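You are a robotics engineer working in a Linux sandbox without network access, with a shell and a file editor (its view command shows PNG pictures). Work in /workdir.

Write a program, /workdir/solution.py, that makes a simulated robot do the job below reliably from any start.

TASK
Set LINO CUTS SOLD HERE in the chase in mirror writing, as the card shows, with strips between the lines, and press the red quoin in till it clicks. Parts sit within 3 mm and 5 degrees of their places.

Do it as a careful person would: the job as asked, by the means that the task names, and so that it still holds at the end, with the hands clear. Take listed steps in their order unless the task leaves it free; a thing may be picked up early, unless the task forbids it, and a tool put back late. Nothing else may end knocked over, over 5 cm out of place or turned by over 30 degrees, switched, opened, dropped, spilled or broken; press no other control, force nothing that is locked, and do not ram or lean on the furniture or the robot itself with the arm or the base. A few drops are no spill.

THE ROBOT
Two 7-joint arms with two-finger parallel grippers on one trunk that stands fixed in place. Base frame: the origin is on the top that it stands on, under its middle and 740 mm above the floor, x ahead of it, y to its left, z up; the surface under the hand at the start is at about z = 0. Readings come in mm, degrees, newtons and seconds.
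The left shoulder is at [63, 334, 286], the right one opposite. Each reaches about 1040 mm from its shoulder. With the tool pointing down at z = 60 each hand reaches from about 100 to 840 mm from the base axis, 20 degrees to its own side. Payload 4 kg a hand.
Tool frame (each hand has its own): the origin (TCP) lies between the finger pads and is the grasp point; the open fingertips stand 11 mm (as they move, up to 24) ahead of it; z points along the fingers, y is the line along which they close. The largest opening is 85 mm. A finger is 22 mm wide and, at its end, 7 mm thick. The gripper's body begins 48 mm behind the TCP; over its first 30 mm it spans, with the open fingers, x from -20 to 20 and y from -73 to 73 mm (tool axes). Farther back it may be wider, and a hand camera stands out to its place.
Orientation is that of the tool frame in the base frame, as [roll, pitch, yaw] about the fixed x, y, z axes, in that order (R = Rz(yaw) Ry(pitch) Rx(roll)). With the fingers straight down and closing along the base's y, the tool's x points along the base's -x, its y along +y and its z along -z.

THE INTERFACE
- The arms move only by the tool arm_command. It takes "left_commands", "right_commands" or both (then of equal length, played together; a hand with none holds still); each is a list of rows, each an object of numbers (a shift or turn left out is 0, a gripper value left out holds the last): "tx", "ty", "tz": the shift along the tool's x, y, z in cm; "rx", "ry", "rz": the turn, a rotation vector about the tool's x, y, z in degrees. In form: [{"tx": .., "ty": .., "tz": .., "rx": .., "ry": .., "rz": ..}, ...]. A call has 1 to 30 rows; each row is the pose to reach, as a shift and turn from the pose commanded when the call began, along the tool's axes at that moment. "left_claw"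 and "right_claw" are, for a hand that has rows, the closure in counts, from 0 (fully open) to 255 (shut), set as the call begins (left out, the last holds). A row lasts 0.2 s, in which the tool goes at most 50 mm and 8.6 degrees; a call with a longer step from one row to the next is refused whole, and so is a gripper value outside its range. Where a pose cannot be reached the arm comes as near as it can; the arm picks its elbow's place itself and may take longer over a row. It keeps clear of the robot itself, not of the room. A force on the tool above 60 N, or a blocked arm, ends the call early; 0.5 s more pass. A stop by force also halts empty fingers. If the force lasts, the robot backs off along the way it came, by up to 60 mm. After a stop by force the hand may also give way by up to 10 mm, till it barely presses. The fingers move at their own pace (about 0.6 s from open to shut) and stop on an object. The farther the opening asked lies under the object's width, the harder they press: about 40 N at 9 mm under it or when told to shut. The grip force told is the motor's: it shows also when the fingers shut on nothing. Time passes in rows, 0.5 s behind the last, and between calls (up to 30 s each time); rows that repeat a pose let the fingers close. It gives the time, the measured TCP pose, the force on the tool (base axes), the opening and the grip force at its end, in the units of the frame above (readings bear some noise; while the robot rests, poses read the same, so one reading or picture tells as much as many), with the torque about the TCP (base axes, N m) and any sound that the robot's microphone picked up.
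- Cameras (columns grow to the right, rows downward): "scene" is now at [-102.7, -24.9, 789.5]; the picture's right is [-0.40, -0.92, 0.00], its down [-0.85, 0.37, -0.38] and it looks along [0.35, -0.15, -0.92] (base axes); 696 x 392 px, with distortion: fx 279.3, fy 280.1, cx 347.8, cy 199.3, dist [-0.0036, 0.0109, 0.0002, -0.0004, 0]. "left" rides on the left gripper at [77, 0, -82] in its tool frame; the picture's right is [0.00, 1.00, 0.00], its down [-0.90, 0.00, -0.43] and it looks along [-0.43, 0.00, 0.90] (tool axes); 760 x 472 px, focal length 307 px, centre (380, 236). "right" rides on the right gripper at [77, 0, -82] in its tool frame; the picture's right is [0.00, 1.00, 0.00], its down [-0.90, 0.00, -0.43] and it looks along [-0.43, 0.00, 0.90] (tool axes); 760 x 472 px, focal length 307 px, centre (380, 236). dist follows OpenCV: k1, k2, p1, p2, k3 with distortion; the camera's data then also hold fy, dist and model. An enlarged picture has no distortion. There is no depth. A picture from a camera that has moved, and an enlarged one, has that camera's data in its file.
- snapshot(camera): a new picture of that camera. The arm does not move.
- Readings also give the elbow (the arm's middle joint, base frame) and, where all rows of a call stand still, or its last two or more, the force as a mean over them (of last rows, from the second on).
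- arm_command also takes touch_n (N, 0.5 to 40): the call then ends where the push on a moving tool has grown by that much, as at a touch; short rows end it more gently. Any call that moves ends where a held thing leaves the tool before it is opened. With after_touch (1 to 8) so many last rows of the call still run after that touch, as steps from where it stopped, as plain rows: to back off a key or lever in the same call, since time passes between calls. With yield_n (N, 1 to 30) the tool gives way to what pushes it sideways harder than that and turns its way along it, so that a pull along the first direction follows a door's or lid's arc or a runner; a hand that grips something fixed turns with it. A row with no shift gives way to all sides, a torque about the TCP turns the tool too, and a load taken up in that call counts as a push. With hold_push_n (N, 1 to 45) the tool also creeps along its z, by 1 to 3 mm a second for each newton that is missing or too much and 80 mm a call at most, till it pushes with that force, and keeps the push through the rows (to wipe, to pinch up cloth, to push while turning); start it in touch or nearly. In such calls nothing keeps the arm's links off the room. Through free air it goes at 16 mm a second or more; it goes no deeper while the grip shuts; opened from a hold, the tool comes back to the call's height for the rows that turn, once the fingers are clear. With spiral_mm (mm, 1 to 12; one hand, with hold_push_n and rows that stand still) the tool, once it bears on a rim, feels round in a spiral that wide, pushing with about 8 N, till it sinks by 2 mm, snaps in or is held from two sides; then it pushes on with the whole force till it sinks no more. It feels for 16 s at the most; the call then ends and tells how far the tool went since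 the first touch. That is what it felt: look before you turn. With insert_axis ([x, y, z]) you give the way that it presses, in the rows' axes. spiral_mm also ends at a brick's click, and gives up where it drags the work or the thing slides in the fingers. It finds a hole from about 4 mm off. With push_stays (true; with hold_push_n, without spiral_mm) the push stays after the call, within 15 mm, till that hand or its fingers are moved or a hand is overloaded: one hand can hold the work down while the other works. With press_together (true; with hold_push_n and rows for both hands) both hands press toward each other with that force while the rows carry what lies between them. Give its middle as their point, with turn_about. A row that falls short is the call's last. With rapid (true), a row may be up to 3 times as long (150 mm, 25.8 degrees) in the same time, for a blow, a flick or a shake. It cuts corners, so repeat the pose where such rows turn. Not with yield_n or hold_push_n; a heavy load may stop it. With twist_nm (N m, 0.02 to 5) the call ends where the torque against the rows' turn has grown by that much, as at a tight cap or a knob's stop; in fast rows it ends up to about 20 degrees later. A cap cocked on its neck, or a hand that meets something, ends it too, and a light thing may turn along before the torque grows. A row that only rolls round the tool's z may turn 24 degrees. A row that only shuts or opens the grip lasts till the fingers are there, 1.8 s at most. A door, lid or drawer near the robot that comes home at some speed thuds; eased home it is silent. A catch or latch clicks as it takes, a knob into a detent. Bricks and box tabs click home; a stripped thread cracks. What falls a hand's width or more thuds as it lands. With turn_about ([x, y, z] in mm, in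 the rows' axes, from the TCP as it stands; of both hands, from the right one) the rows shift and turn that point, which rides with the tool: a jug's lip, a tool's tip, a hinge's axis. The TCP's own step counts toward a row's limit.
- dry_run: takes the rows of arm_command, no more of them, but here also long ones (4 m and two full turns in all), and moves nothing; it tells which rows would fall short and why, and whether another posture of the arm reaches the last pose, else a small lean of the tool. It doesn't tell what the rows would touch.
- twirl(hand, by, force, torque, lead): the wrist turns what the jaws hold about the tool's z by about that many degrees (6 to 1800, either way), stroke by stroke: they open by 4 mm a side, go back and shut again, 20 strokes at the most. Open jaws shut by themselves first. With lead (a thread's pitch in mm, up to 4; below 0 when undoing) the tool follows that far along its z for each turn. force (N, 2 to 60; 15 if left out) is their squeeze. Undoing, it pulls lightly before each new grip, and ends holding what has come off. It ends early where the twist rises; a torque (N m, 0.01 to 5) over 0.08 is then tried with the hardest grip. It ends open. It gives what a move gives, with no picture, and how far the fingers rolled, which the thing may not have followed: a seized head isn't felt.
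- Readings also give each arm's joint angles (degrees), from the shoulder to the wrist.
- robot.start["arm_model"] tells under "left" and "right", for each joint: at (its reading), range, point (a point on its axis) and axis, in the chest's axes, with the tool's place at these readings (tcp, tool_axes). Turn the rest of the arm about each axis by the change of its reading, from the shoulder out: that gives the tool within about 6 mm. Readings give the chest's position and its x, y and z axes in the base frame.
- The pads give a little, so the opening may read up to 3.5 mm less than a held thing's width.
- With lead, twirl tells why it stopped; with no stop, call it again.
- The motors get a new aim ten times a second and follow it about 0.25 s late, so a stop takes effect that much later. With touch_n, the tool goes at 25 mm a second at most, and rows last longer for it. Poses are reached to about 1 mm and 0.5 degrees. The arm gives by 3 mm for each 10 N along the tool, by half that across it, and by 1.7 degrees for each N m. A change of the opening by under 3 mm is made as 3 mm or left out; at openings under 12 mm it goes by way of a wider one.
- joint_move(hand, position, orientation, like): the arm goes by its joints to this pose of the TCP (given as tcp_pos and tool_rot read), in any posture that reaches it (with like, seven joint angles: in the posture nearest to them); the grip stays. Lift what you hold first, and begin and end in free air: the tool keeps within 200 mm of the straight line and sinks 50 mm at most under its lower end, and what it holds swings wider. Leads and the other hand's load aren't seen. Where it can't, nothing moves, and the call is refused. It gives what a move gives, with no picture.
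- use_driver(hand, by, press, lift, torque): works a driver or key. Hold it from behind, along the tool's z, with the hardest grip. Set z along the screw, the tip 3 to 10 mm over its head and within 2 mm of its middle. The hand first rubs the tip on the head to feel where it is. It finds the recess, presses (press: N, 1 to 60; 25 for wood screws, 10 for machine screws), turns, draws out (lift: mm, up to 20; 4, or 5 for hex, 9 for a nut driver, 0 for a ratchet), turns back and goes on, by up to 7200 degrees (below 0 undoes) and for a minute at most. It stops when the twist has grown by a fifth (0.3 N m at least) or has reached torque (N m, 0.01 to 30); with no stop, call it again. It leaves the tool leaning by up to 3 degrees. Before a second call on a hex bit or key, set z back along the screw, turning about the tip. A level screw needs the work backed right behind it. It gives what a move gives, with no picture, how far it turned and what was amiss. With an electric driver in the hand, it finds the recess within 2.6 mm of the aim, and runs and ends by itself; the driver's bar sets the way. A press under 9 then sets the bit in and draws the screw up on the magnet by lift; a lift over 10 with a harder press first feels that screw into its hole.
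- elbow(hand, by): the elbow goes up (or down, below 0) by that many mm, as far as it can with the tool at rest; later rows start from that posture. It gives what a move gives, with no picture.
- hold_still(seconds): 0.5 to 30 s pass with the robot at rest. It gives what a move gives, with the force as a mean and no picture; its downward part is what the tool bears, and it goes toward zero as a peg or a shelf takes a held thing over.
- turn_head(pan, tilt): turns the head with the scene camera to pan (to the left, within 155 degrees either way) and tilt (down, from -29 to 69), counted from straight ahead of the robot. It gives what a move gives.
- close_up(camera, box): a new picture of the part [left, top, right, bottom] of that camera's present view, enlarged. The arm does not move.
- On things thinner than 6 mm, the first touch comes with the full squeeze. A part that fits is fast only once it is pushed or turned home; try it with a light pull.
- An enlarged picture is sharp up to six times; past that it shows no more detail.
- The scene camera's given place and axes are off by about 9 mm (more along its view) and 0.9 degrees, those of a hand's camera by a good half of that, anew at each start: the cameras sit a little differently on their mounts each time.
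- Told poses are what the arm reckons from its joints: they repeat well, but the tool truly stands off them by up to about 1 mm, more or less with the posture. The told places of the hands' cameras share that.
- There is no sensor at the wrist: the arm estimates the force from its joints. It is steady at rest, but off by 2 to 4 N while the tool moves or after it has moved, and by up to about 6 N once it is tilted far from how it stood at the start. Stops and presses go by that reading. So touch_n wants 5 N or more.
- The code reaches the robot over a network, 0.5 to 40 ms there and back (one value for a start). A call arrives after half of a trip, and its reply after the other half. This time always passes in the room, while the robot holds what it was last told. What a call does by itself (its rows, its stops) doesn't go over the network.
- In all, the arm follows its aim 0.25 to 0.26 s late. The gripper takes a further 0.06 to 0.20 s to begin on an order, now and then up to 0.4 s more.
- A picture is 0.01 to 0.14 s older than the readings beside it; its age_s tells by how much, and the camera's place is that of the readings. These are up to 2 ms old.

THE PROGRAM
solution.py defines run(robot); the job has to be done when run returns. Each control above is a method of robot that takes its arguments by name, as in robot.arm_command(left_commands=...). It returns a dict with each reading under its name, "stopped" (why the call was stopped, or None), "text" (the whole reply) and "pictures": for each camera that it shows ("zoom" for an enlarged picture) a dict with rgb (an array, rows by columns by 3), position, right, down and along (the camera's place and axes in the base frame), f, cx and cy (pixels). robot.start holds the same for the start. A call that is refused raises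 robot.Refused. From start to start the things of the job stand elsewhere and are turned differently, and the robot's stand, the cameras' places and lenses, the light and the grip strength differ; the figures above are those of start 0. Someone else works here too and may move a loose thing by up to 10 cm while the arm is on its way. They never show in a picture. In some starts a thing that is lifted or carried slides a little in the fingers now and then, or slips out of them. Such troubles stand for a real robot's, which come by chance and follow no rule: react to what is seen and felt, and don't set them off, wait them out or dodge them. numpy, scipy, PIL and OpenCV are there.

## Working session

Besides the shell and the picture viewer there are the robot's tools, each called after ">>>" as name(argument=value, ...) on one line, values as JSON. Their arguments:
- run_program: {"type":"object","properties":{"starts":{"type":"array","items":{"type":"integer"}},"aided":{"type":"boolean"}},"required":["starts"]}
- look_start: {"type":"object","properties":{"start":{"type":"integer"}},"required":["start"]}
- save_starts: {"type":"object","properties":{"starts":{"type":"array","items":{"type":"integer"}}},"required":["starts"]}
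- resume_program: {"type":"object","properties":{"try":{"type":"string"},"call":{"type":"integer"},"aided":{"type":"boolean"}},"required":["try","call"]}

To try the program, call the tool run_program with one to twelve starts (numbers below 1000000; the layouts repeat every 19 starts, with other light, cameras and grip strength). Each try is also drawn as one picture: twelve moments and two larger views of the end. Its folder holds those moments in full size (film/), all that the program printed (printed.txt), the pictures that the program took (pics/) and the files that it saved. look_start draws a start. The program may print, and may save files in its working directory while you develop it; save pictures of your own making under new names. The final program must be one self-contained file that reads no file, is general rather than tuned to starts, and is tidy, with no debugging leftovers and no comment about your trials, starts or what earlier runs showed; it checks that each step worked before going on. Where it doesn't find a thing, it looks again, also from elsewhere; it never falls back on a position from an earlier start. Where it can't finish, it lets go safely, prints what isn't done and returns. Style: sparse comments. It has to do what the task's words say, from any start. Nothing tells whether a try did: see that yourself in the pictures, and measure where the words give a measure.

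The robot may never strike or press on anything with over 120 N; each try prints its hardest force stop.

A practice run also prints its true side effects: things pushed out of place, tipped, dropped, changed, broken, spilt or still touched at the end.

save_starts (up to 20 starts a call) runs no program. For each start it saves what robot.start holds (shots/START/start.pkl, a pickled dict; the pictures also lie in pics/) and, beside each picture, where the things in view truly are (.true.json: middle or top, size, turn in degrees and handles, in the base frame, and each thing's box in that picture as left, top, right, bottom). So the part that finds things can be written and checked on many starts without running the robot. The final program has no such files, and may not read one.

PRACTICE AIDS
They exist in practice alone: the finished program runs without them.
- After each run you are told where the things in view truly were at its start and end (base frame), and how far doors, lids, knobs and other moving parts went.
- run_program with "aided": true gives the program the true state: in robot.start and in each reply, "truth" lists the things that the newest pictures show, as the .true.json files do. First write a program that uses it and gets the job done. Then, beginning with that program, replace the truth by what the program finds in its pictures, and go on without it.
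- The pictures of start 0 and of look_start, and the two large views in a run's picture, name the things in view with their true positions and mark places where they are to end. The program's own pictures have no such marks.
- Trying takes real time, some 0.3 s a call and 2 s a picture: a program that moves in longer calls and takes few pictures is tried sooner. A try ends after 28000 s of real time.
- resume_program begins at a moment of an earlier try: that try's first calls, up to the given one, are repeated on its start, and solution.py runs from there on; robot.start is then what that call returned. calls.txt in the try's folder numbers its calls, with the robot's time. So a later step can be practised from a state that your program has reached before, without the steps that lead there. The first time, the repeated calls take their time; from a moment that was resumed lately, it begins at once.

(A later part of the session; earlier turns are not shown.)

```bash
cd /workdir && cat dev/src/a_model.py dev/src/b_vision.py
```

```text
"""Sets LINO CUTS SOLD HERE in the chase, strips between the lines, and presses the quoin in.

Lengths are in mm and angles in degrees; poses are 4x4 matrices. A part's frame lies in the
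middle of its underside, with y toward the top of its letter. The chase's y points to its handle.
"""
import re
from collections import Counter
from contextlib import suppress
from functools import lru_cache
from itertools import groupby, product

import cv2
import numpy as np
from scipy.ndimage import gaussian_filter1d, maximum_filter
from scipy.optimize import least_squares
from scipy.spatial.transform import Rotation

LINES = ("LINO", "CUTS", "SOLD", "HERE")
WIDTH = dict(C=25, D=26, E=23, H=28, I=16, L=24, N=32, O=28, R=26, S=22, T=25, U=28)
BODY, FACE, STROKE = 20.0, 23.0, 4.4
SIZE = {letter: (width, 30, BODY) for letter, width in WIDTH.items()}
SIZE.update(strip=(100, 16, 12), quoin=(100, 22, 12))
KNOB, CHAMFER = (44, 12, 30), 2.0
SYMMETRIC = ("H", "I", "N", "O", "S", "strip", "quoin")
OUTER, INNER, RIM, BED = (64.4, 109.6), (50.7, 96.0), 18.0, 6.0
MARK, HANDLE = -74.2, (38.0, 142.0)
BOARDS, LEAN, PROP = dict(card=(200, 328), sheet=(416, 298)), 30.0, 86.0
SHELF_DEPTH, SHELF_HEIGHT = 150.0, 750.0
DOWN = np.diag([-1.0, 1.0, -1.0, 1.0])


class Trouble(Exception):
    """A step did not work, but may when it is tried again."""


class Blocked(Trouble):
    """An arm does not get to where it is sent."""


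class Lost(Exception):
    """The job cannot go on."""


# ---------------------------------------------------------------- geometry

def frame(x=0.0, y=0.0, z=0.0, yaw=0.0, pitch=0.0, roll=0.0):
    pose = np.eye(4)
    pose[:3, :3] = Rotation.from_euler("xyz", [roll, pitch, yaw], degrees=True).as_matrix()
    pose[:3, 3] = x, y, z
    return pose


def twist(vector):
    pose = frame(*vector[:3])
    pose[:3, :3] = Rotation.from_rotvec(vector[3:], degrees=True).as_matrix()
    return pose


def untwist(pose):
    return np.r_[pose[:3, 3], Rotation.from_matrix(pose[:3, :3]).as_rotvec(degrees=True)]


def relative(base, pose):
    return np.linalg.inv(base) @ pose


def apply(pose, points):
    return np.asarray(points, float) @ pose[:3, :3].T + pose[:3, 3]


def yaw_of(pose):
    return np.degrees(np.arctan2(pose[1, 0], pose[0, 0]))


def apart(a, b):
    return np.linalg.norm(a[:2, 3] - b[:2, 3])


def wrap(angle):
    return (angle + 180) % 360 - 180


def unit(vectors):
    return vectors / np.maximum(np.linalg.norm(vectors, axis=-1, keepdims=True), 1e-9)


def ramp(value, low, high):
    return np.clip((value - low) / (high - low), 0, 1)


def box(pose, low, high, margin):
    return np.linalg.inv(pose), low, high, margin


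def box_distance(points, low, high):
    outside = np.maximum(np.asarray(low) - points, points - np.asarray(high))
    return np.linalg.norm(np.maximum(outside, 0), axis=-1) + np.minimum(outside.max(-1), 0)


def corners(size):
    return np.array(list(product((-0.5, 0.5), (-0.5, 0.5), (0, 1)))) * size


def slant(pose):
    """How far the pose's z axis is from upright."""
    return np.degrees(np.arccos(np.clip(pose[2, 2], -1, 1)))


def fingertip(gap):
    """How far the fingertips stand ahead of the TCP at this opening."""
    return np.sqrt(57.15 ** 2 - (gap / 2 - 4.9) ** 2) - 32.4


# ---------------------------------------------------------------- shapes of the parts

def arc(x, y, rx, ry, start, end):
    angles = np.radians(np.linspace(start, end, 13))
    return list(zip(x + rx * np.cos(angles), y + ry * np.sin(angles)))


def strokes(letter):
    """Middle lines of a letter as it is seen on its block, that is mirrored."""
    a, h, top = WIDTH[letter] / 2 - 4.7, 10.3, 12.5
    side = a + STROKE / 2
    stem, left = [(a, -top), (a, top)], [(-a, -top), (-a, top)]
    hook = [(-6.75, 6.7)] + arc(0, 5.15, a, 5.15, 135, -90)
    bow = [(-8.4, 5.6)] + arc(0, 2.5, a, a, 130, 0)
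    return {
        "C": [bow + [(x, -y) for x, y in bow[::-1]]],
        "D": [stem, [(a, h)] + arc(0, 2, a, a, 90, 180) + arc(0, -2, a, a, 180, 270) + [(a, -h)]],
        "E": [stem, [(a, h), (-side, h)], [(a, 0), (-6.3, 0)], [(a, -h), (-side, -h)]],
        "H": [stem, left, [(-a, 0), (a, 0)]],
        "I": [[(0, -top), (0, top)]],
        "L": [stem, [(a, -h), (-side, -h)]],
        "N": [stem, left, [(-a, -10.5), (a, 10.5)]],
        "O": [arc(0, 1, a, a, 0, 180) + arc(0, -1, a, a, 180, 360) + [(a, 1)]],
        "R": [stem, [(a, h)] + arc(-2.3, 4.7, 5.6, 5.6, 90, 270) + [(a, -0.9)], [(0, -0.9), (-8.8, -11.3)]],
        "S": [hook + [(-x, -y) for x, y in hook[-2::-1]]],
        "T": [[(-side, h), (side, h)], [(0, h), (0, -top)]],
        "U": [[(-a, top)] + arc(0, -1, a, a, 180, 360) + [(a, top)]],
    }[letter]


@lru_cache(None)
def glyph(letter):
    """The letter as a picture of 0.1 mm a pixel; rows run along y and the middle is at 200."""
    picture = np.zeros((401, 401), np.uint8)
    y, x = (np.mgrid[:401, :401] - 200) / 10
    for line in strokes(letter):
        line = np.array(line)
        for start, end in zip(line, line[1:]):
            u, v = unit(end - start)
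            along = (x - start[0]) * u + (y - start[1]) * v
            across = (x - start[0]) * v - (y - start[1]) * u
            picture[(along >= 0) & (along <= np.linalg.norm(end - start)) & (abs(across) <= STROKE / 2)] = 1
        for joint in line[1:-1]:
            picture[np.hypot(x - joint[0], y - joint[1]) <= STROKE / 2] = 1
    return picture.astype(np.float32)


def colour_of(kind):
    return "wood" if kind in WIDTH else kind


def kinds_of(colour):
    return tuple(kind for kind in SIZE if colour_of(kind) == colour)


def height_of(kind):
    return FACE if kind in WIDTH else KNOB[2] if kind == "quoin" else SIZE[kind][2]


def stance(kind, pitch=0, roll=0):
    """The pose of a part that is turned so and lies on the origin."""
    turn = frame(pitch=pitch, roll=roll)
    points = apply(turn, corners((*SIZE[kind][:2], height_of(kind))))
    return frame(*-points.mean(0)[:2], -points[:, 2].min()) @ turn


def stances(kind):
    """All the ways in which a part can lie."""
    turns = [(0, 0), (0, 90)] + [(90, 0)] * (kind in WIDTH) + [(0, 180)] * (kind != "strip")
    turns += [(0, -90), (-90, 0)] * (kind not in SYMMETRIC)
    return [stance(kind, *turn) for turn in turns]


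class Part:
    def __init__(self, kind, pose, sure=True):
        self.kind, self.pose, self.sure = kind, pose, sure

    def middle(self):
        return apply(self.pose, (0, 0, SIZE[self.kind][2] / 2))

    def turns_needed(self):
        return round(slant(self.pose) / 90)

    def stands_on_table(self):
        return not self.turns_needed() and self.pose[2, 3] < 1

    def solids(self):
        return [SIZE[self.kind], KNOB] if self.kind == "quoin" else [(*SIZE[self.kind][:2], height_of(self.kind))]

    def boxes(self, margin):
        return [box(self.pose, *corners(size)[[0, -1]], margin) for size in self.solids()]

    def outline(self):
        return apply(self.pose, corners(SIZE[self.kind]))

    def distance(self, point):
        return min(box_distance(apply(inverse, point), low, high) for inverse, low, high, _ in self.boxes(0))


def sample(picture, pixels):
    maps = np.asarray(pixels, np.float32).reshape(-1, pixels.shape[-2], 2)
    values = cv2.remap(picture, maps, None, cv2.INTER_LINEAR, borderMode=cv2.BORDER_REPLICATE)
    return values.reshape(pixels.shape[:-1] + picture.shape[2:])


# Mixes of red, green and blue that rise across an edge, going outward, and the power that the colours are raised to:
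# a blurred edge between bright and dark is steepest at its true place only in linear light.
INTO_WOOD, OFF_WOOD, OFF_RED = (1, -0.2, -0.8, 1.8), (-1, 0.8, 0.2, 1.8), (-1, 1.2, 0, 1.5)
INTO_GREEN, LIGHTER, DARKER = (-0.5, 1, -0.5, 1), (0.33, 0.33, 0.33, 1), (-0.33, -0.33, -0.33, 1)


def edge(points, normals, near, far, mix):
    """Rows of x, y, the normal, the edge's height on a side facing the camera or away, and the mix."""
    return np.c_[points, normals, np.tile([near, far, *mix], (len(points), 1))]


def rectangle(half_x, half_y, step):
    points, normals = [], []
    for sign in (-1, 1):
        for x in np.linspace(1.5 - half_x, half_x - 1.5, max(8, int(2 * half_x / step))):
            points.append((x, sign * half_y)), normals.append((0, sign))
        for y in np.linspace(1.5 - half_y, half_y - 1.5, max(8, int(2 * half_y / step))):
            points.append((sign * half_x, y)), normals.append((sign, 0))
    return np.array(points), np.array(normals, float)


@lru_cache(None)
def letter_edges(letter):
    soft = cv2.GaussianBlur(glyph(letter), (0, 0), 3)
    contours = cv2.findContours((soft > 0.5).astype(np.uint8), cv2.RETR_LIST, cv2.CHAIN_APPROX_NONE)[0]
    pixels = np.vstack([contour[::8, 0] for contour in contours])
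    column, row = pixels.T
    slope = np.stack([part[row, column] for part in np.gradient(soft)[::-1]], axis=1)
    steep = np.linalg.norm(slope, axis=1)
    points = (pixels - unit(slope) * ((soft[row, column] - 0.5) / steep)[:, None] - 200) / 10
    return edge(points, -unit(slope), BODY, FACE, INTO_WOOD)[steep > 0.93 * np.median(steep)]


@lru_cache(None)
def part_edges(kind):
    x, y, z = SIZE[kind]
    if kind in WIDTH:
        return np.vstack([letter_edges(kind), edge(*rectangle(x / 2, y / 2, 1.5), 0, z, OFF_WOOD)])
    points, normals = rectangle(x / 2, y / 2, 1.5)
    keep, ends = (abs(points[:, 0]) > 30) | (kind == "strip"), normals[:, 0] != 0
    return np.vstack([edge(points[keep], normals[keep], CHAMFER * (kind == "quoin"), z, OFF_RED),
                      edge(points[ends], normals[ends], z, np.nan, DARKER)])


def chase_edges(filled_to=INNER[1]):
    """The top edges of the rim; its foot is lost in shadow."""
    points, normals = rectangle(*OUTER, 2.5)
    free = (normals[:, 1] < 1) | (abs(points[:, 0]) > 40)
    points, normals = points[free], normals[free]
    outer = [edge(points, normals, RIM, np.nan, DARKER), edge(points, normals, np.nan, RIM, INTO_GREEN)]
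    points, normals = rectangle(*INNER, 2.5)
    free = (points[:, 1] < filled_to - 25) | (filled_to >= INNER[1])
    return np.vstack(outer + [edge(points[free], normals[free], np.nan, RIM, LIGHTER)])


def on_board(across, up):
    """The points of a grid on a leaning board, in the frame of the middle of its foot."""
    across, up = np.reshape(np.meshgrid(across, up), (2, -1))
    return np.c_[across, up * np.sin(np.radians(LEAN)), 3 + up * np.cos(np.radians(LEAN))]


def board_corners(name, pose):
    width, height = BOARDS[name]
    return apply(pose, on_board((-width / 2, width / 2), (0, height)))


def board_boxes(boards, margin):
    """The boards with what they lean on: a narrow prop for the card, a full stand for the sheet."""
    boxes = []
    for name, pose in boards.items():
        width, height = BOARDS[name]
        for half, depth in ((width / 2, 130),) if name == "sheet" else ((width / 2, 12), (PROP / 2, 130)):
            boxes.append(box(pose @ frame(roll=-LEAN), (-half, -1.5, 0), (half, depth, height + 5), margin))
    return boxes


def board_marks(name):
    """What a board should show: a colour, 1 for its presence or -1 for its absence, and where."""
    half, sides = BOARDS[name][0] / 2, np.array([[-1], [1]])
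    across, up, bar = np.linspace(9 - half, half - 9, 12), np.linspace(10, 170, 6), np.linspace(-58, 58, 6)
    marks = [("paper", 1, on_board(across, (3, 8))), ("table", 1, on_board(across, (-4, -10)) * (1, 2, 0)),
             ("paper", 1, on_board(sides * (half - 3, half - 8), up)),
             ("paper", -1, on_board(sides * (half + 3, half + 9), up / 2))]
    if name == "sheet":
        pictures = [on_board(x + bar[::2] / 6, y + bar[1::2] / 3) for x, y in ((-153, 218), (-26, 50), (126, 46))]
        return marks + [("paper", 1, on_board((-95, 48, 172), up[:3]))] + [("paper", -1, points) for points in pictures]
    return marks + [("quoin", 1, on_board(bar, (37, 53))), ("strip", 1, on_board(bar, (108, 165, 223))),
                    ("paper", -1, on_board(sides * 72, up + 10))]


# ---------------------------------------------------------------- vision

# How far a fitted pose may shift and turn.
LEVEL, ASKEW, GRIPPED = (15, 15, 0, 0, 0, 30), (15, 15, 12, 20, 20, 30), (5, 1.5, 0, 0, 0, 5)
UNCALIBRATED = (50, 50, 10, 1, 1, 30)


def white_balance(rgb):
    """Gains that bring the green table to a standard colour; None if too little of it shows."""
    pixels = cv2.blur(rgb, (3, 3))[::3, ::3].reshape(-1, 3).astype(np.float32)
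    red, green, blue = np.log(pixels.T + 4)
    greenness = (green - (red + blue) / 2) * (abs(red - blue) < 0.5) * (green > 3.6)
    most = np.percentile(greenness, 92)
    if most < 0.1:
        return None
    return np.float32([135, 160, 128]) / np.median(pixels[greenness > most - 0.07], axis=0)


def colours(rgb):
    """Soft masks of the colours that matter."""
    red, green, blue = np.moveaxis(rgb + 4, -1, 0)
    a, b = np.log(red / green), np.log(blue / green)
    table = np.minimum(ramp(-a, 0.05, 0.11), ramp(-b, 0.06, 0.14))
    warm, hue = ramp(a - b, 0.22, 0.4) * (1 - table), (green - blue) / np.maximum(red - blue, 1)
    grey, yellow, crimson = 1 - table - warm, ramp(hue, 0.42, 0.5), ramp(-hue, -0.24, -0.16)
    return dict(table=table, wood=warm * yellow, strip=warm * (1 - yellow - crimson), quoin=warm * crimson,
                grey=grey, dark=grey * ramp(-green, -175, -145), paper=grey * ramp(green, 105, 145),
                glare=grey * ramp(green, 130, 160) * ramp(a - b, 0.07, 0.14), bright=(red - 0.6 * blue) / 160)


class View:
    """A picture with its camera, corrected by `fix` in the camera's own axes."""

    def __init__(self, picture, fix, gains, room):
        self.rgb, self.room = picture["rgb"].astype(np.float32) * gains, room
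        # What is overexposed bleeds over its edges, which shifts them and makes them less true.
        self.burnt = np.float32(ramp(np.float32(picture["rgb"]), 238, 252).sum(2))
        self.bleed = np.interp(gains[1], (0.72, 0.84), (1.5, 1))
        self.told = frame(*picture["position"])
        self.told[:3, :3] = np.column_stack([picture[axis] for axis in ("right", "down", "along")])
        self.pose = self.told @ twist(fix)
        self.focal = np.array([picture["f"], picture.get("fy", picture["f"])])
        self.centre = np.array([picture["cx"], picture["cy"]]) - 0.5
        self.radial = picture.get("dist", (0, 0))[:2]
        self.clear = np.zeros(self.rgb.shape[:2], np.float32)
        self.clear[2:-2, 2:-2] = 1

    def project(self, points, pose=None):
        pose = self.pose if pose is None else pose
        local = (points - pose[:3, 3]) @ pose[:3, :3]
        flat = local[..., :2] / np.maximum(local[..., 2:], 1)
        squared = np.minimum((flat ** 2).sum(-1, keepdims=True), 3)
        flat = flat * (1 + self.radial[0] * squared + self.radial[1] * squared ** 2)
        return np.clip(flat * self.focal + self.centre, -9000, 9000)

    def hide_fingers(self, tool, gap):
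        tip = fingertip(gap)
        profile = [(11, 0, tip), (11, 8, tip), (9, 16, tip - 12), (12, 0, tip - 38), (9, 22, tip - 36)]
< truncated lines 367-512 >
...   score = score + windows @ values / np.sqrt(variance + 2e-3) / len(layers)
    place, best = np.unravel_index(score.argmax(), score.shape)
    row, column = divmod(place, 2 * shifts + 1)
    kind, yaw = labels[best]
    return kind, frame(centre[0] + (column - shifts) * step, centre[1] + (row - shifts) * step, 0, yaw), score.max()


def on_chase(chase, points, margin=0.0):
    """Whether these points are over the chase or its handle."""
    x, y, _ = np.moveaxis(apply(np.linalg.inv(chase), points), -1, 0)
    length = np.where((abs(x) < HANDLE[0] + margin) & (y > 0), HANDLE[1], OUTER[1])
    return (abs(x) < OUTER[0] + margin) & (abs(y) < length + margin)


def spots(view, window, chase):
    """Places amid the table's green, or on the chase, that have the colour of a block, a strip or the quoin."""
    low, high = window
    masks = view.from_above(np.r_[(low + high) / 2, 12], np.ceil((high - low) / 6).astype(int), 3.0, only_loose=True)
    table = cv2.blur(masks["table"], (31, 31)) / np.maximum(cv2.blur(masks["seen"], (31, 31)), 0.2)
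    table[on_chase(chase, masks["points"])] = 1
    found = []
    for name, least, spacing in (("wood", 0.2, 11), ("strip", 0.25, 21), ("quoin", 0.25, 21)):
        density = cv2.GaussianBlur(masks[name], (0, 0), 3)
        peaks = (density == maximum_filter(density, spacing)) & (density > least) & (table > 0.25)
        found += [(name, point) for point in masks["points"][peaks]]
    return found


def identify(view, kinds, point, floor=0):
    """The part of one of these kinds that stands face up at a spot, or None; on the chase it may be askew."""
    if kinds == ("quoin",):
        _, share, pose, kind = lyings([view], kinds, point, (floor,))[0]
        likely, reaches = share > 0.35 and slant(pose) < 45, (4, 2, 1.2)
    else:
        height, window = (7, (66, 48, 3.0)) if "strip" in kinds else (21.5, (21, 13.5, 1.5))
        reaches = (7, 4, 2, 1.2) if "strip" in kinds else (2.5, 1.5, 1)
        kind, pose, score = match(view, kinds, np.r_[point[:2], floor + height], *window)
        likely, pose = score > (0.3 if floor else 0.55), frame(z=floor) @ pose
    if not likely:
        return None
    poses = [pose @ frame(yaw=yaw) for yaw in (range(0, 180, 30) if kind == "O" else [0])]
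    fits = [fit_part(view, kind, pose, reaches, LEVEL) for pose in poses]
    fits += [fit_part(view, kind, pose, (4, *reaches), ASKEW) for pose in poses if floor]
    pose, share = max(fits, key=lambda fit: fit[1] + 0.1 * (abs(fit[0][2, 3] - floor) < 1e-3))
    x, y, z = SIZE[kind]
    whole = view.shows(apply(pose, [(i * x / 2, j * y / 3, z) for i, j in product((-1, 1), repeat=2)]))
    part = Part(kind, pose)
    if share < 0.55 or whole.sum() < 3 or any(other.distance(part.middle()) < 0 for other in view.room.set_parts()):
        return None
    return part


def silhouette(kind, pose, eye, centre, cells, step):
    """A part as it shows on the level plane through `centre`: its body as 1, its letter or knob as 2."""
    def pixels(points):
        rays = apply(pose, points) - eye
        flat = eye + rays * (centre[2] - eye[2]) / rays[:, 2:]
        return np.round(16 * ((flat - centre)[:, :2] / step + cells)).astype(np.int32)

    picture = np.zeros((2 * cells + 1,) * 2, np.uint8)
    body = cv2.convexHull(pixels(corners(SIZE[kind])))
    cv2.fillConvexPoly(picture, body, 1, shift=4)
    if kind == "quoin":
        knob = np.maximum(corners(KNOB), (-np.inf, -np.inf, SIZE[kind][2]))
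        cv2.fillConvexPoly(picture, cv2.convexHull(pixels(knob)), 2, shift=4)
    if kind in WIDTH:
        lines = [pixels(np.c_[line, [(BODY + FACE) / 2] * len(line)]) for line in strokes(kind)]
        cv2.polylines(picture, lines, False, 2, round(3 / step), shift=4)
    if apply(np.linalg.inv(pose), eye)[2] < SIZE[kind][2]:
        cv2.fillConvexPoly(picture, body, 1, shift=4)
    return picture


def cover(views, kind, poses, slack, step):
    """Of these poses, shifted by up to `slack`, the one that explains most colour: that area, its share, the pose."""
    centre = Part(kind, poses[0]).middle()
    cells, shifts = round((36 if kind in WIDTH else 70) / step), round(slack / step)
    scores, areas = np.zeros((len(poses), 2 * shifts + 1, 2 * shifts + 1)), np.full(len(poses), 1e-6)
    for view in views:
        masks, eye = view.from_above(centre, cells + shifts, step, only_loose=True), view.pose[:3, 3]
        glare = masks["glare"] * (kind in WIDTH)
        evidence = np.float32(2 * np.array([masks[colour_of(kind)] + glare, masks["grey"] - glare]) - masks["seen"])
        if kind == "quoin":
            # Red counts for less where the chase's own mark shows.
            bed = apply(np.linalg.inv(view.room.chase), view.at_height(masks["points"], BED))
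            evidence[0, box_distance(bed, (-INNER[0], -INNER[1], 0), (INNER[0], MARK, RIM)) < 2] *= 0.5
        cell = (step * eye[2] / (eye[2] - centre[2])) ** 2
        for index, pose in enumerate(poses):
            picture = silhouette(kind, pose, eye, centre, cells, step)
            areas[index] += cell * np.count_nonzero(picture)
            for value, layer in enumerate(evidence, 1):
                scores[index] += cell * cv2.matchTemplate(layer, np.float32(picture == value), cv2.TM_CCORR)
    index, row, column = np.unravel_index(scores.argmax(), scores.shape)
    shift = frame((column - shifts) * step, (row - shifts) * step)
    return scores.max(), scores.max() / areas[index], shift @ poses[index]


def cover_near(views, part, slack, changes=None):
    """Like cover, over small changes of a part's pose about its middle: turns on the spot, unless others are given."""
    pivot = frame(*part.middle())
    changes = changes or [frame(yaw=yaw) for yaw in range(-12, 13, 2)]
    return cover(views, part.kind, [pivot @ change @ relative(pivot, part.pose) for change in changes], slack, 1.0)


def lyings(views, kinds, point, floors):
    """Like cover, for each of these kinds in every stance and on every floor, best first; the kind is told last."""
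    results = []
    for kind, floor in product(kinds, floors):
        place = views[0].at_height(point, floor + 12)
        for lying in stances(kind):
            poses = [frame(*place[:2], floor, yaw) @ lying for yaw in range(0, 360, 10)]
            rough = cover(views, kind, poses, 18 if kind in WIDTH else 48, 2.0)[2]
            results.append((*cover_near(views, Part(kind, rough), 4), kind))
    return sorted(results, key=lambda result: -result[0])


def locate(views, kinds, point):
    """The part that views from several sides show at a point, however it lies or leans; or None."""
    floors = views[0].room.floors(point)
    results = lyings(views, kinds, point, floors)[:4]
    for _, _, pose, kind in results[:4 if len(floors) > 1 else 1]:
        for size in (14, 14, 7, 7, 3, 3):
            changes = [twist(size * np.array([0, 0, z / 4, *turn])) for z, *turn in product((0, -1, 1), repeat=4)]
            area, share, pose = cover_near(views, Part(kind, pose), 4, changes)
        results.append((area / 1.05, share, pose, kind))
    _, share, pose, kind = max(results, key=lambda result: result[0])
    return Part(kind, pose) if share > 0.4 else None


def find_again(view, part):
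    """Brings a part's pose up to date; whether the view shows it near where it was."""
    if not view.room.lies_level(part):
        # One view tells less than the survey did, so it only counts where the part has clearly moved.
        _, share, pose = cover_near([view], part, 14)
        part.pose = pose if share > 0.6 and apart(pose, part.pose) > 5 else part.pose
        return share > 0.25
    if part.stands_on_table():
        seen = identify(view, kinds_of(colour_of(part.kind)), part.middle())
    else:
        seen = identify(view, (part.kind,), part.middle(), BED)
    if seen is None:
        pose, share = view.fit(part_edges(part.kind), part.pose, (2.5, 1.5, 1))
        seen = Part(part.kind, pose) if share > 0.7 else None
    if seen is None or seen.kind != part.kind:
        return False
    turned = part.kind in SYMMETRIC and relative(part.pose, seen.pose)[0, 0] < 0
    part.pose = seen.pose @ frame(yaw=180 * turned)
    return True


def sits_at(view, kind, place):
    """Whether the view shows such a part seated at this place in the chase."""
    def band(colour, half, y, z):
        return view.share(colour, apply(place, [(x, y, z) for x in np.linspace(-half, half, 41)])) > 0.6

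    if kind == "strip":
        return band("strip", 40, 0, 12) and any(band("grey", 40, -10.5, z) for z in (0, 12))
    if kind == "quoin":
        # Its place is marked in red, so it is known by its bright knob.
        return all(band("paper", 18, y, KNOB[2]) for y in (-2.5, 2.5))
    fits = [view.fit(letter_edges(kind), place @ frame(y=-back), (3, 2, 1.2), (5, 5, 0, 0, 0, 3)) for back in (0, 4)]
    pose, share = max(fits, key=lambda fit: fit[1])
    x, y, _, _, _, yaw = abs(untwist(relative(place, pose)))
    return share > 0.5 and x < 2.6 and y < 2.4 and yaw < (8 if kind in "COS" else 4.5)


def find_chase(view, near=None, filled_to=INNER[1]):
    """The chase's pose, sought near a place or else at every red spot; None if it does not show."""
    if near is None:
        masks = view.from_above(np.array([450.0, 0, 6]), (130, 170), 5.0)
        density = cv2.GaussianBlur(masks["quoin"], (0, 0), 3) * cv2.blur(masks["dark"], (15, 15))
        places = masks["points"][(density == maximum_filter(density, 25)) & (density > 0.04)]
    else:
        places = [near[:3, 3]]
    matches = [match(view, ("chase",), np.r_[place[:2], 12], 150, 126, 6.0) for place in places]
    _, pose, score = max(matches, key=lambda found: found[2], default=(None, None, 0))
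    if score < 0.5:
        return None
    pose, share = view.fit(chase_edges(filled_to), pose, (9, 9, 5, 3, 1.5), UNCALIBRATED)
    return frame(*view.at_height(pose[:3, 3], 0), yaw_of(pose)) if share > 0.45 else None


def find_board(view, name):
    """The pose of a leaning board, sought where paper meets table, and how well it fits."""
    above = view.from_above(np.array([500.0, 0, 3]), (160, 200), 5.0)
    foot = (cv2.blur(above["paper"], (9, 9)) > 0.1) & (cv2.blur(above["table"], (9, 9)) > 0.15)
    if name == "card":
        foot &= cv2.blur(above["quoin"], (41, 41)) > 0.02
    places = above["points"][::2, ::2][foot[::2, ::2]] * [1, 1, 0]
    masks, counts = colours(cv2.GaussianBlur(view.rgb, (0, 0), 0.6)), view.clear.copy()
    if name == "sheet" and "card" in view.room.boards:
        card = view.project(board_corners("card", view.room.boards["card"]))
        cv2.fillConvexPoly(counts, cv2.convexHull(card.astype(np.int32)), 0)

    def scores(origins, yaws, blur):
        total, marks = 0, board_marks(name)
        for colour, sign, points in marks:
            layer = np.float32(sign * (2 * masks[colour] - 1) * counts)
            layer = cv2.GaussianBlur(layer, (0, 0), blur * view.focal[0] / 280)
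            pixels = (view.project(origins[:, None] + apply(frame(yaw=yaw), points)) for yaw in yaws)
            total = total + np.array([sample(layer, some).mean(1) for some in pixels]) / len(marks)
        return total

    def refined(origin, yaw):
        for blur, step in ((0.7, 3), (0.3, 1)):
            origins = origin + step * np.array(list(product(range(-6, 7), range(-6, 7), [0])))
            yaws = yaw + step * np.arange(-2, 2.1, 0.5)
            fine = scores(origins, yaws, blur)
            row, column = np.unravel_index(fine.argmax(), fine.shape)
            origin, yaw = origins[column], yaws[row]
        return frame(*origin, yaw), fine.max()

    found = [(None, 0)]
    if len(places):
        coarse = scores(places, np.arange(0, 360, 4), 1.5)
        for _ in range(6):
            row, column = np.unravel_index(coarse.argmax(), coarse.shape)
            found.append(refined(places[column], 4 * row))
            coarse[:, np.linalg.norm(places - places[column], axis=1) < 50] = -1
    return max(found, key=lambda result: result[1])


def table_map(view):
    """Where the table's bare top shows, and the points of that map."""
    masks = view.from_above(np.array([400.0, 0, 0]), (200, 240), 5.0)
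    bare = cv2.morphologyEx((masks["table"] > 0.4).astype(np.uint8), cv2.MORPH_OPEN, np.ones((5, 5), np.uint8))
    count, labels, stats, _ = cv2.connectedComponentsWithStats(bare)
    large = [label for label in range(1, count) if stats[label, cv2.CC_STAT_AREA] > 800]
    return np.isin(labels, large).astype(np.uint8), masks["points"]


def table_outline(view):
    bare, points = table_map(view)
    return cv2.approxPolyDP(cv2.convexHull(points[bare > 0][:, :2].astype(np.float32)), 7, True)[:, 0]


def find_wall(view, boards):
    """The wall stands at the table's edge behind the boards; its frame's y points into it."""
    outline = table_outline(view)
    sides = np.roll(outline, -1, axis=0) - outline
    beyond = outline + sides / 2 + 25 * unit(sides)[:, ::-1] * [1, -1]
    lengths = np.linalg.norm(sides, axis=1) * view.shows(np.c_[beyond, np.zeros(len(beyond))])
    yaws = yaw_of(next(iter(boards.values()))) + np.arange(-35, 35, 0.5)
    off = wrap(4 * (np.degrees(np.arctan2(sides[:, 1], sides[:, 0])) - yaws[:, None])) / 4
    turn = frame(yaw=yaws[(np.exp(-(off / 2.5) ** 2) @ lengths).argmax()])
    tops = [board_corners(name, pose)[:, :2] for name, pose in boards.items()]
    return turn @ frame(y=(np.vstack([outline] + tops) @ turn[:2, 1]).max())


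def calibrate(views, seen, known=None):
    """The camera's correction, the chase's pose and the misfit, from views and the chase as each shows it."""
    edges, chase = chase_edges(), seen[0] if known is None else known
    unknown, spread = np.zeros(9), np.r_[[4] * 3, [0.7] * 3, [50 if known is None else 1e-3] * 3]

    def chase_at(values):
        return chase @ frame(values[6], values[7], 0, values[8])

    poses = [view.fit(edges, pose, (9, 9, 5, 3, 1.5), UNCALIBRATED)[0] for view, pose in zip(views, seen)]
    for reach in (2, 2, 1.2):
        found = [view.edge_points(edges, pose, reach)[:3] for view, pose in zip(views, poses)]

        def misfit(values):
            errors = []
            for view, (model, pixels, across) in zip(views, found):
                expected = view.project(apply(chase_at(values), model), view.told @ twist(values[:6]))
                errors.append(((expected - pixels) * across).sum(1) * view.grain(chase[:3, 3]))
            return np.concatenate(errors)

        def cost(values):
            errors = misfit(values)
            return np.r_[errors / np.sqrt(1 + abs(errors) / 0.3), values / spread]

        unknown = least_squares(cost, unknown, x_scale=spread).x
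        for view in views:
            view.pose = view.told @ twist(unknown[:6])
        poses = [view.fit(edges, chase_at(unknown), (3, 1.5))[0] for view in views]
    return unknown[:6], chase_at(unknown), np.percentile(abs(misfit(unknown)), 75)
```

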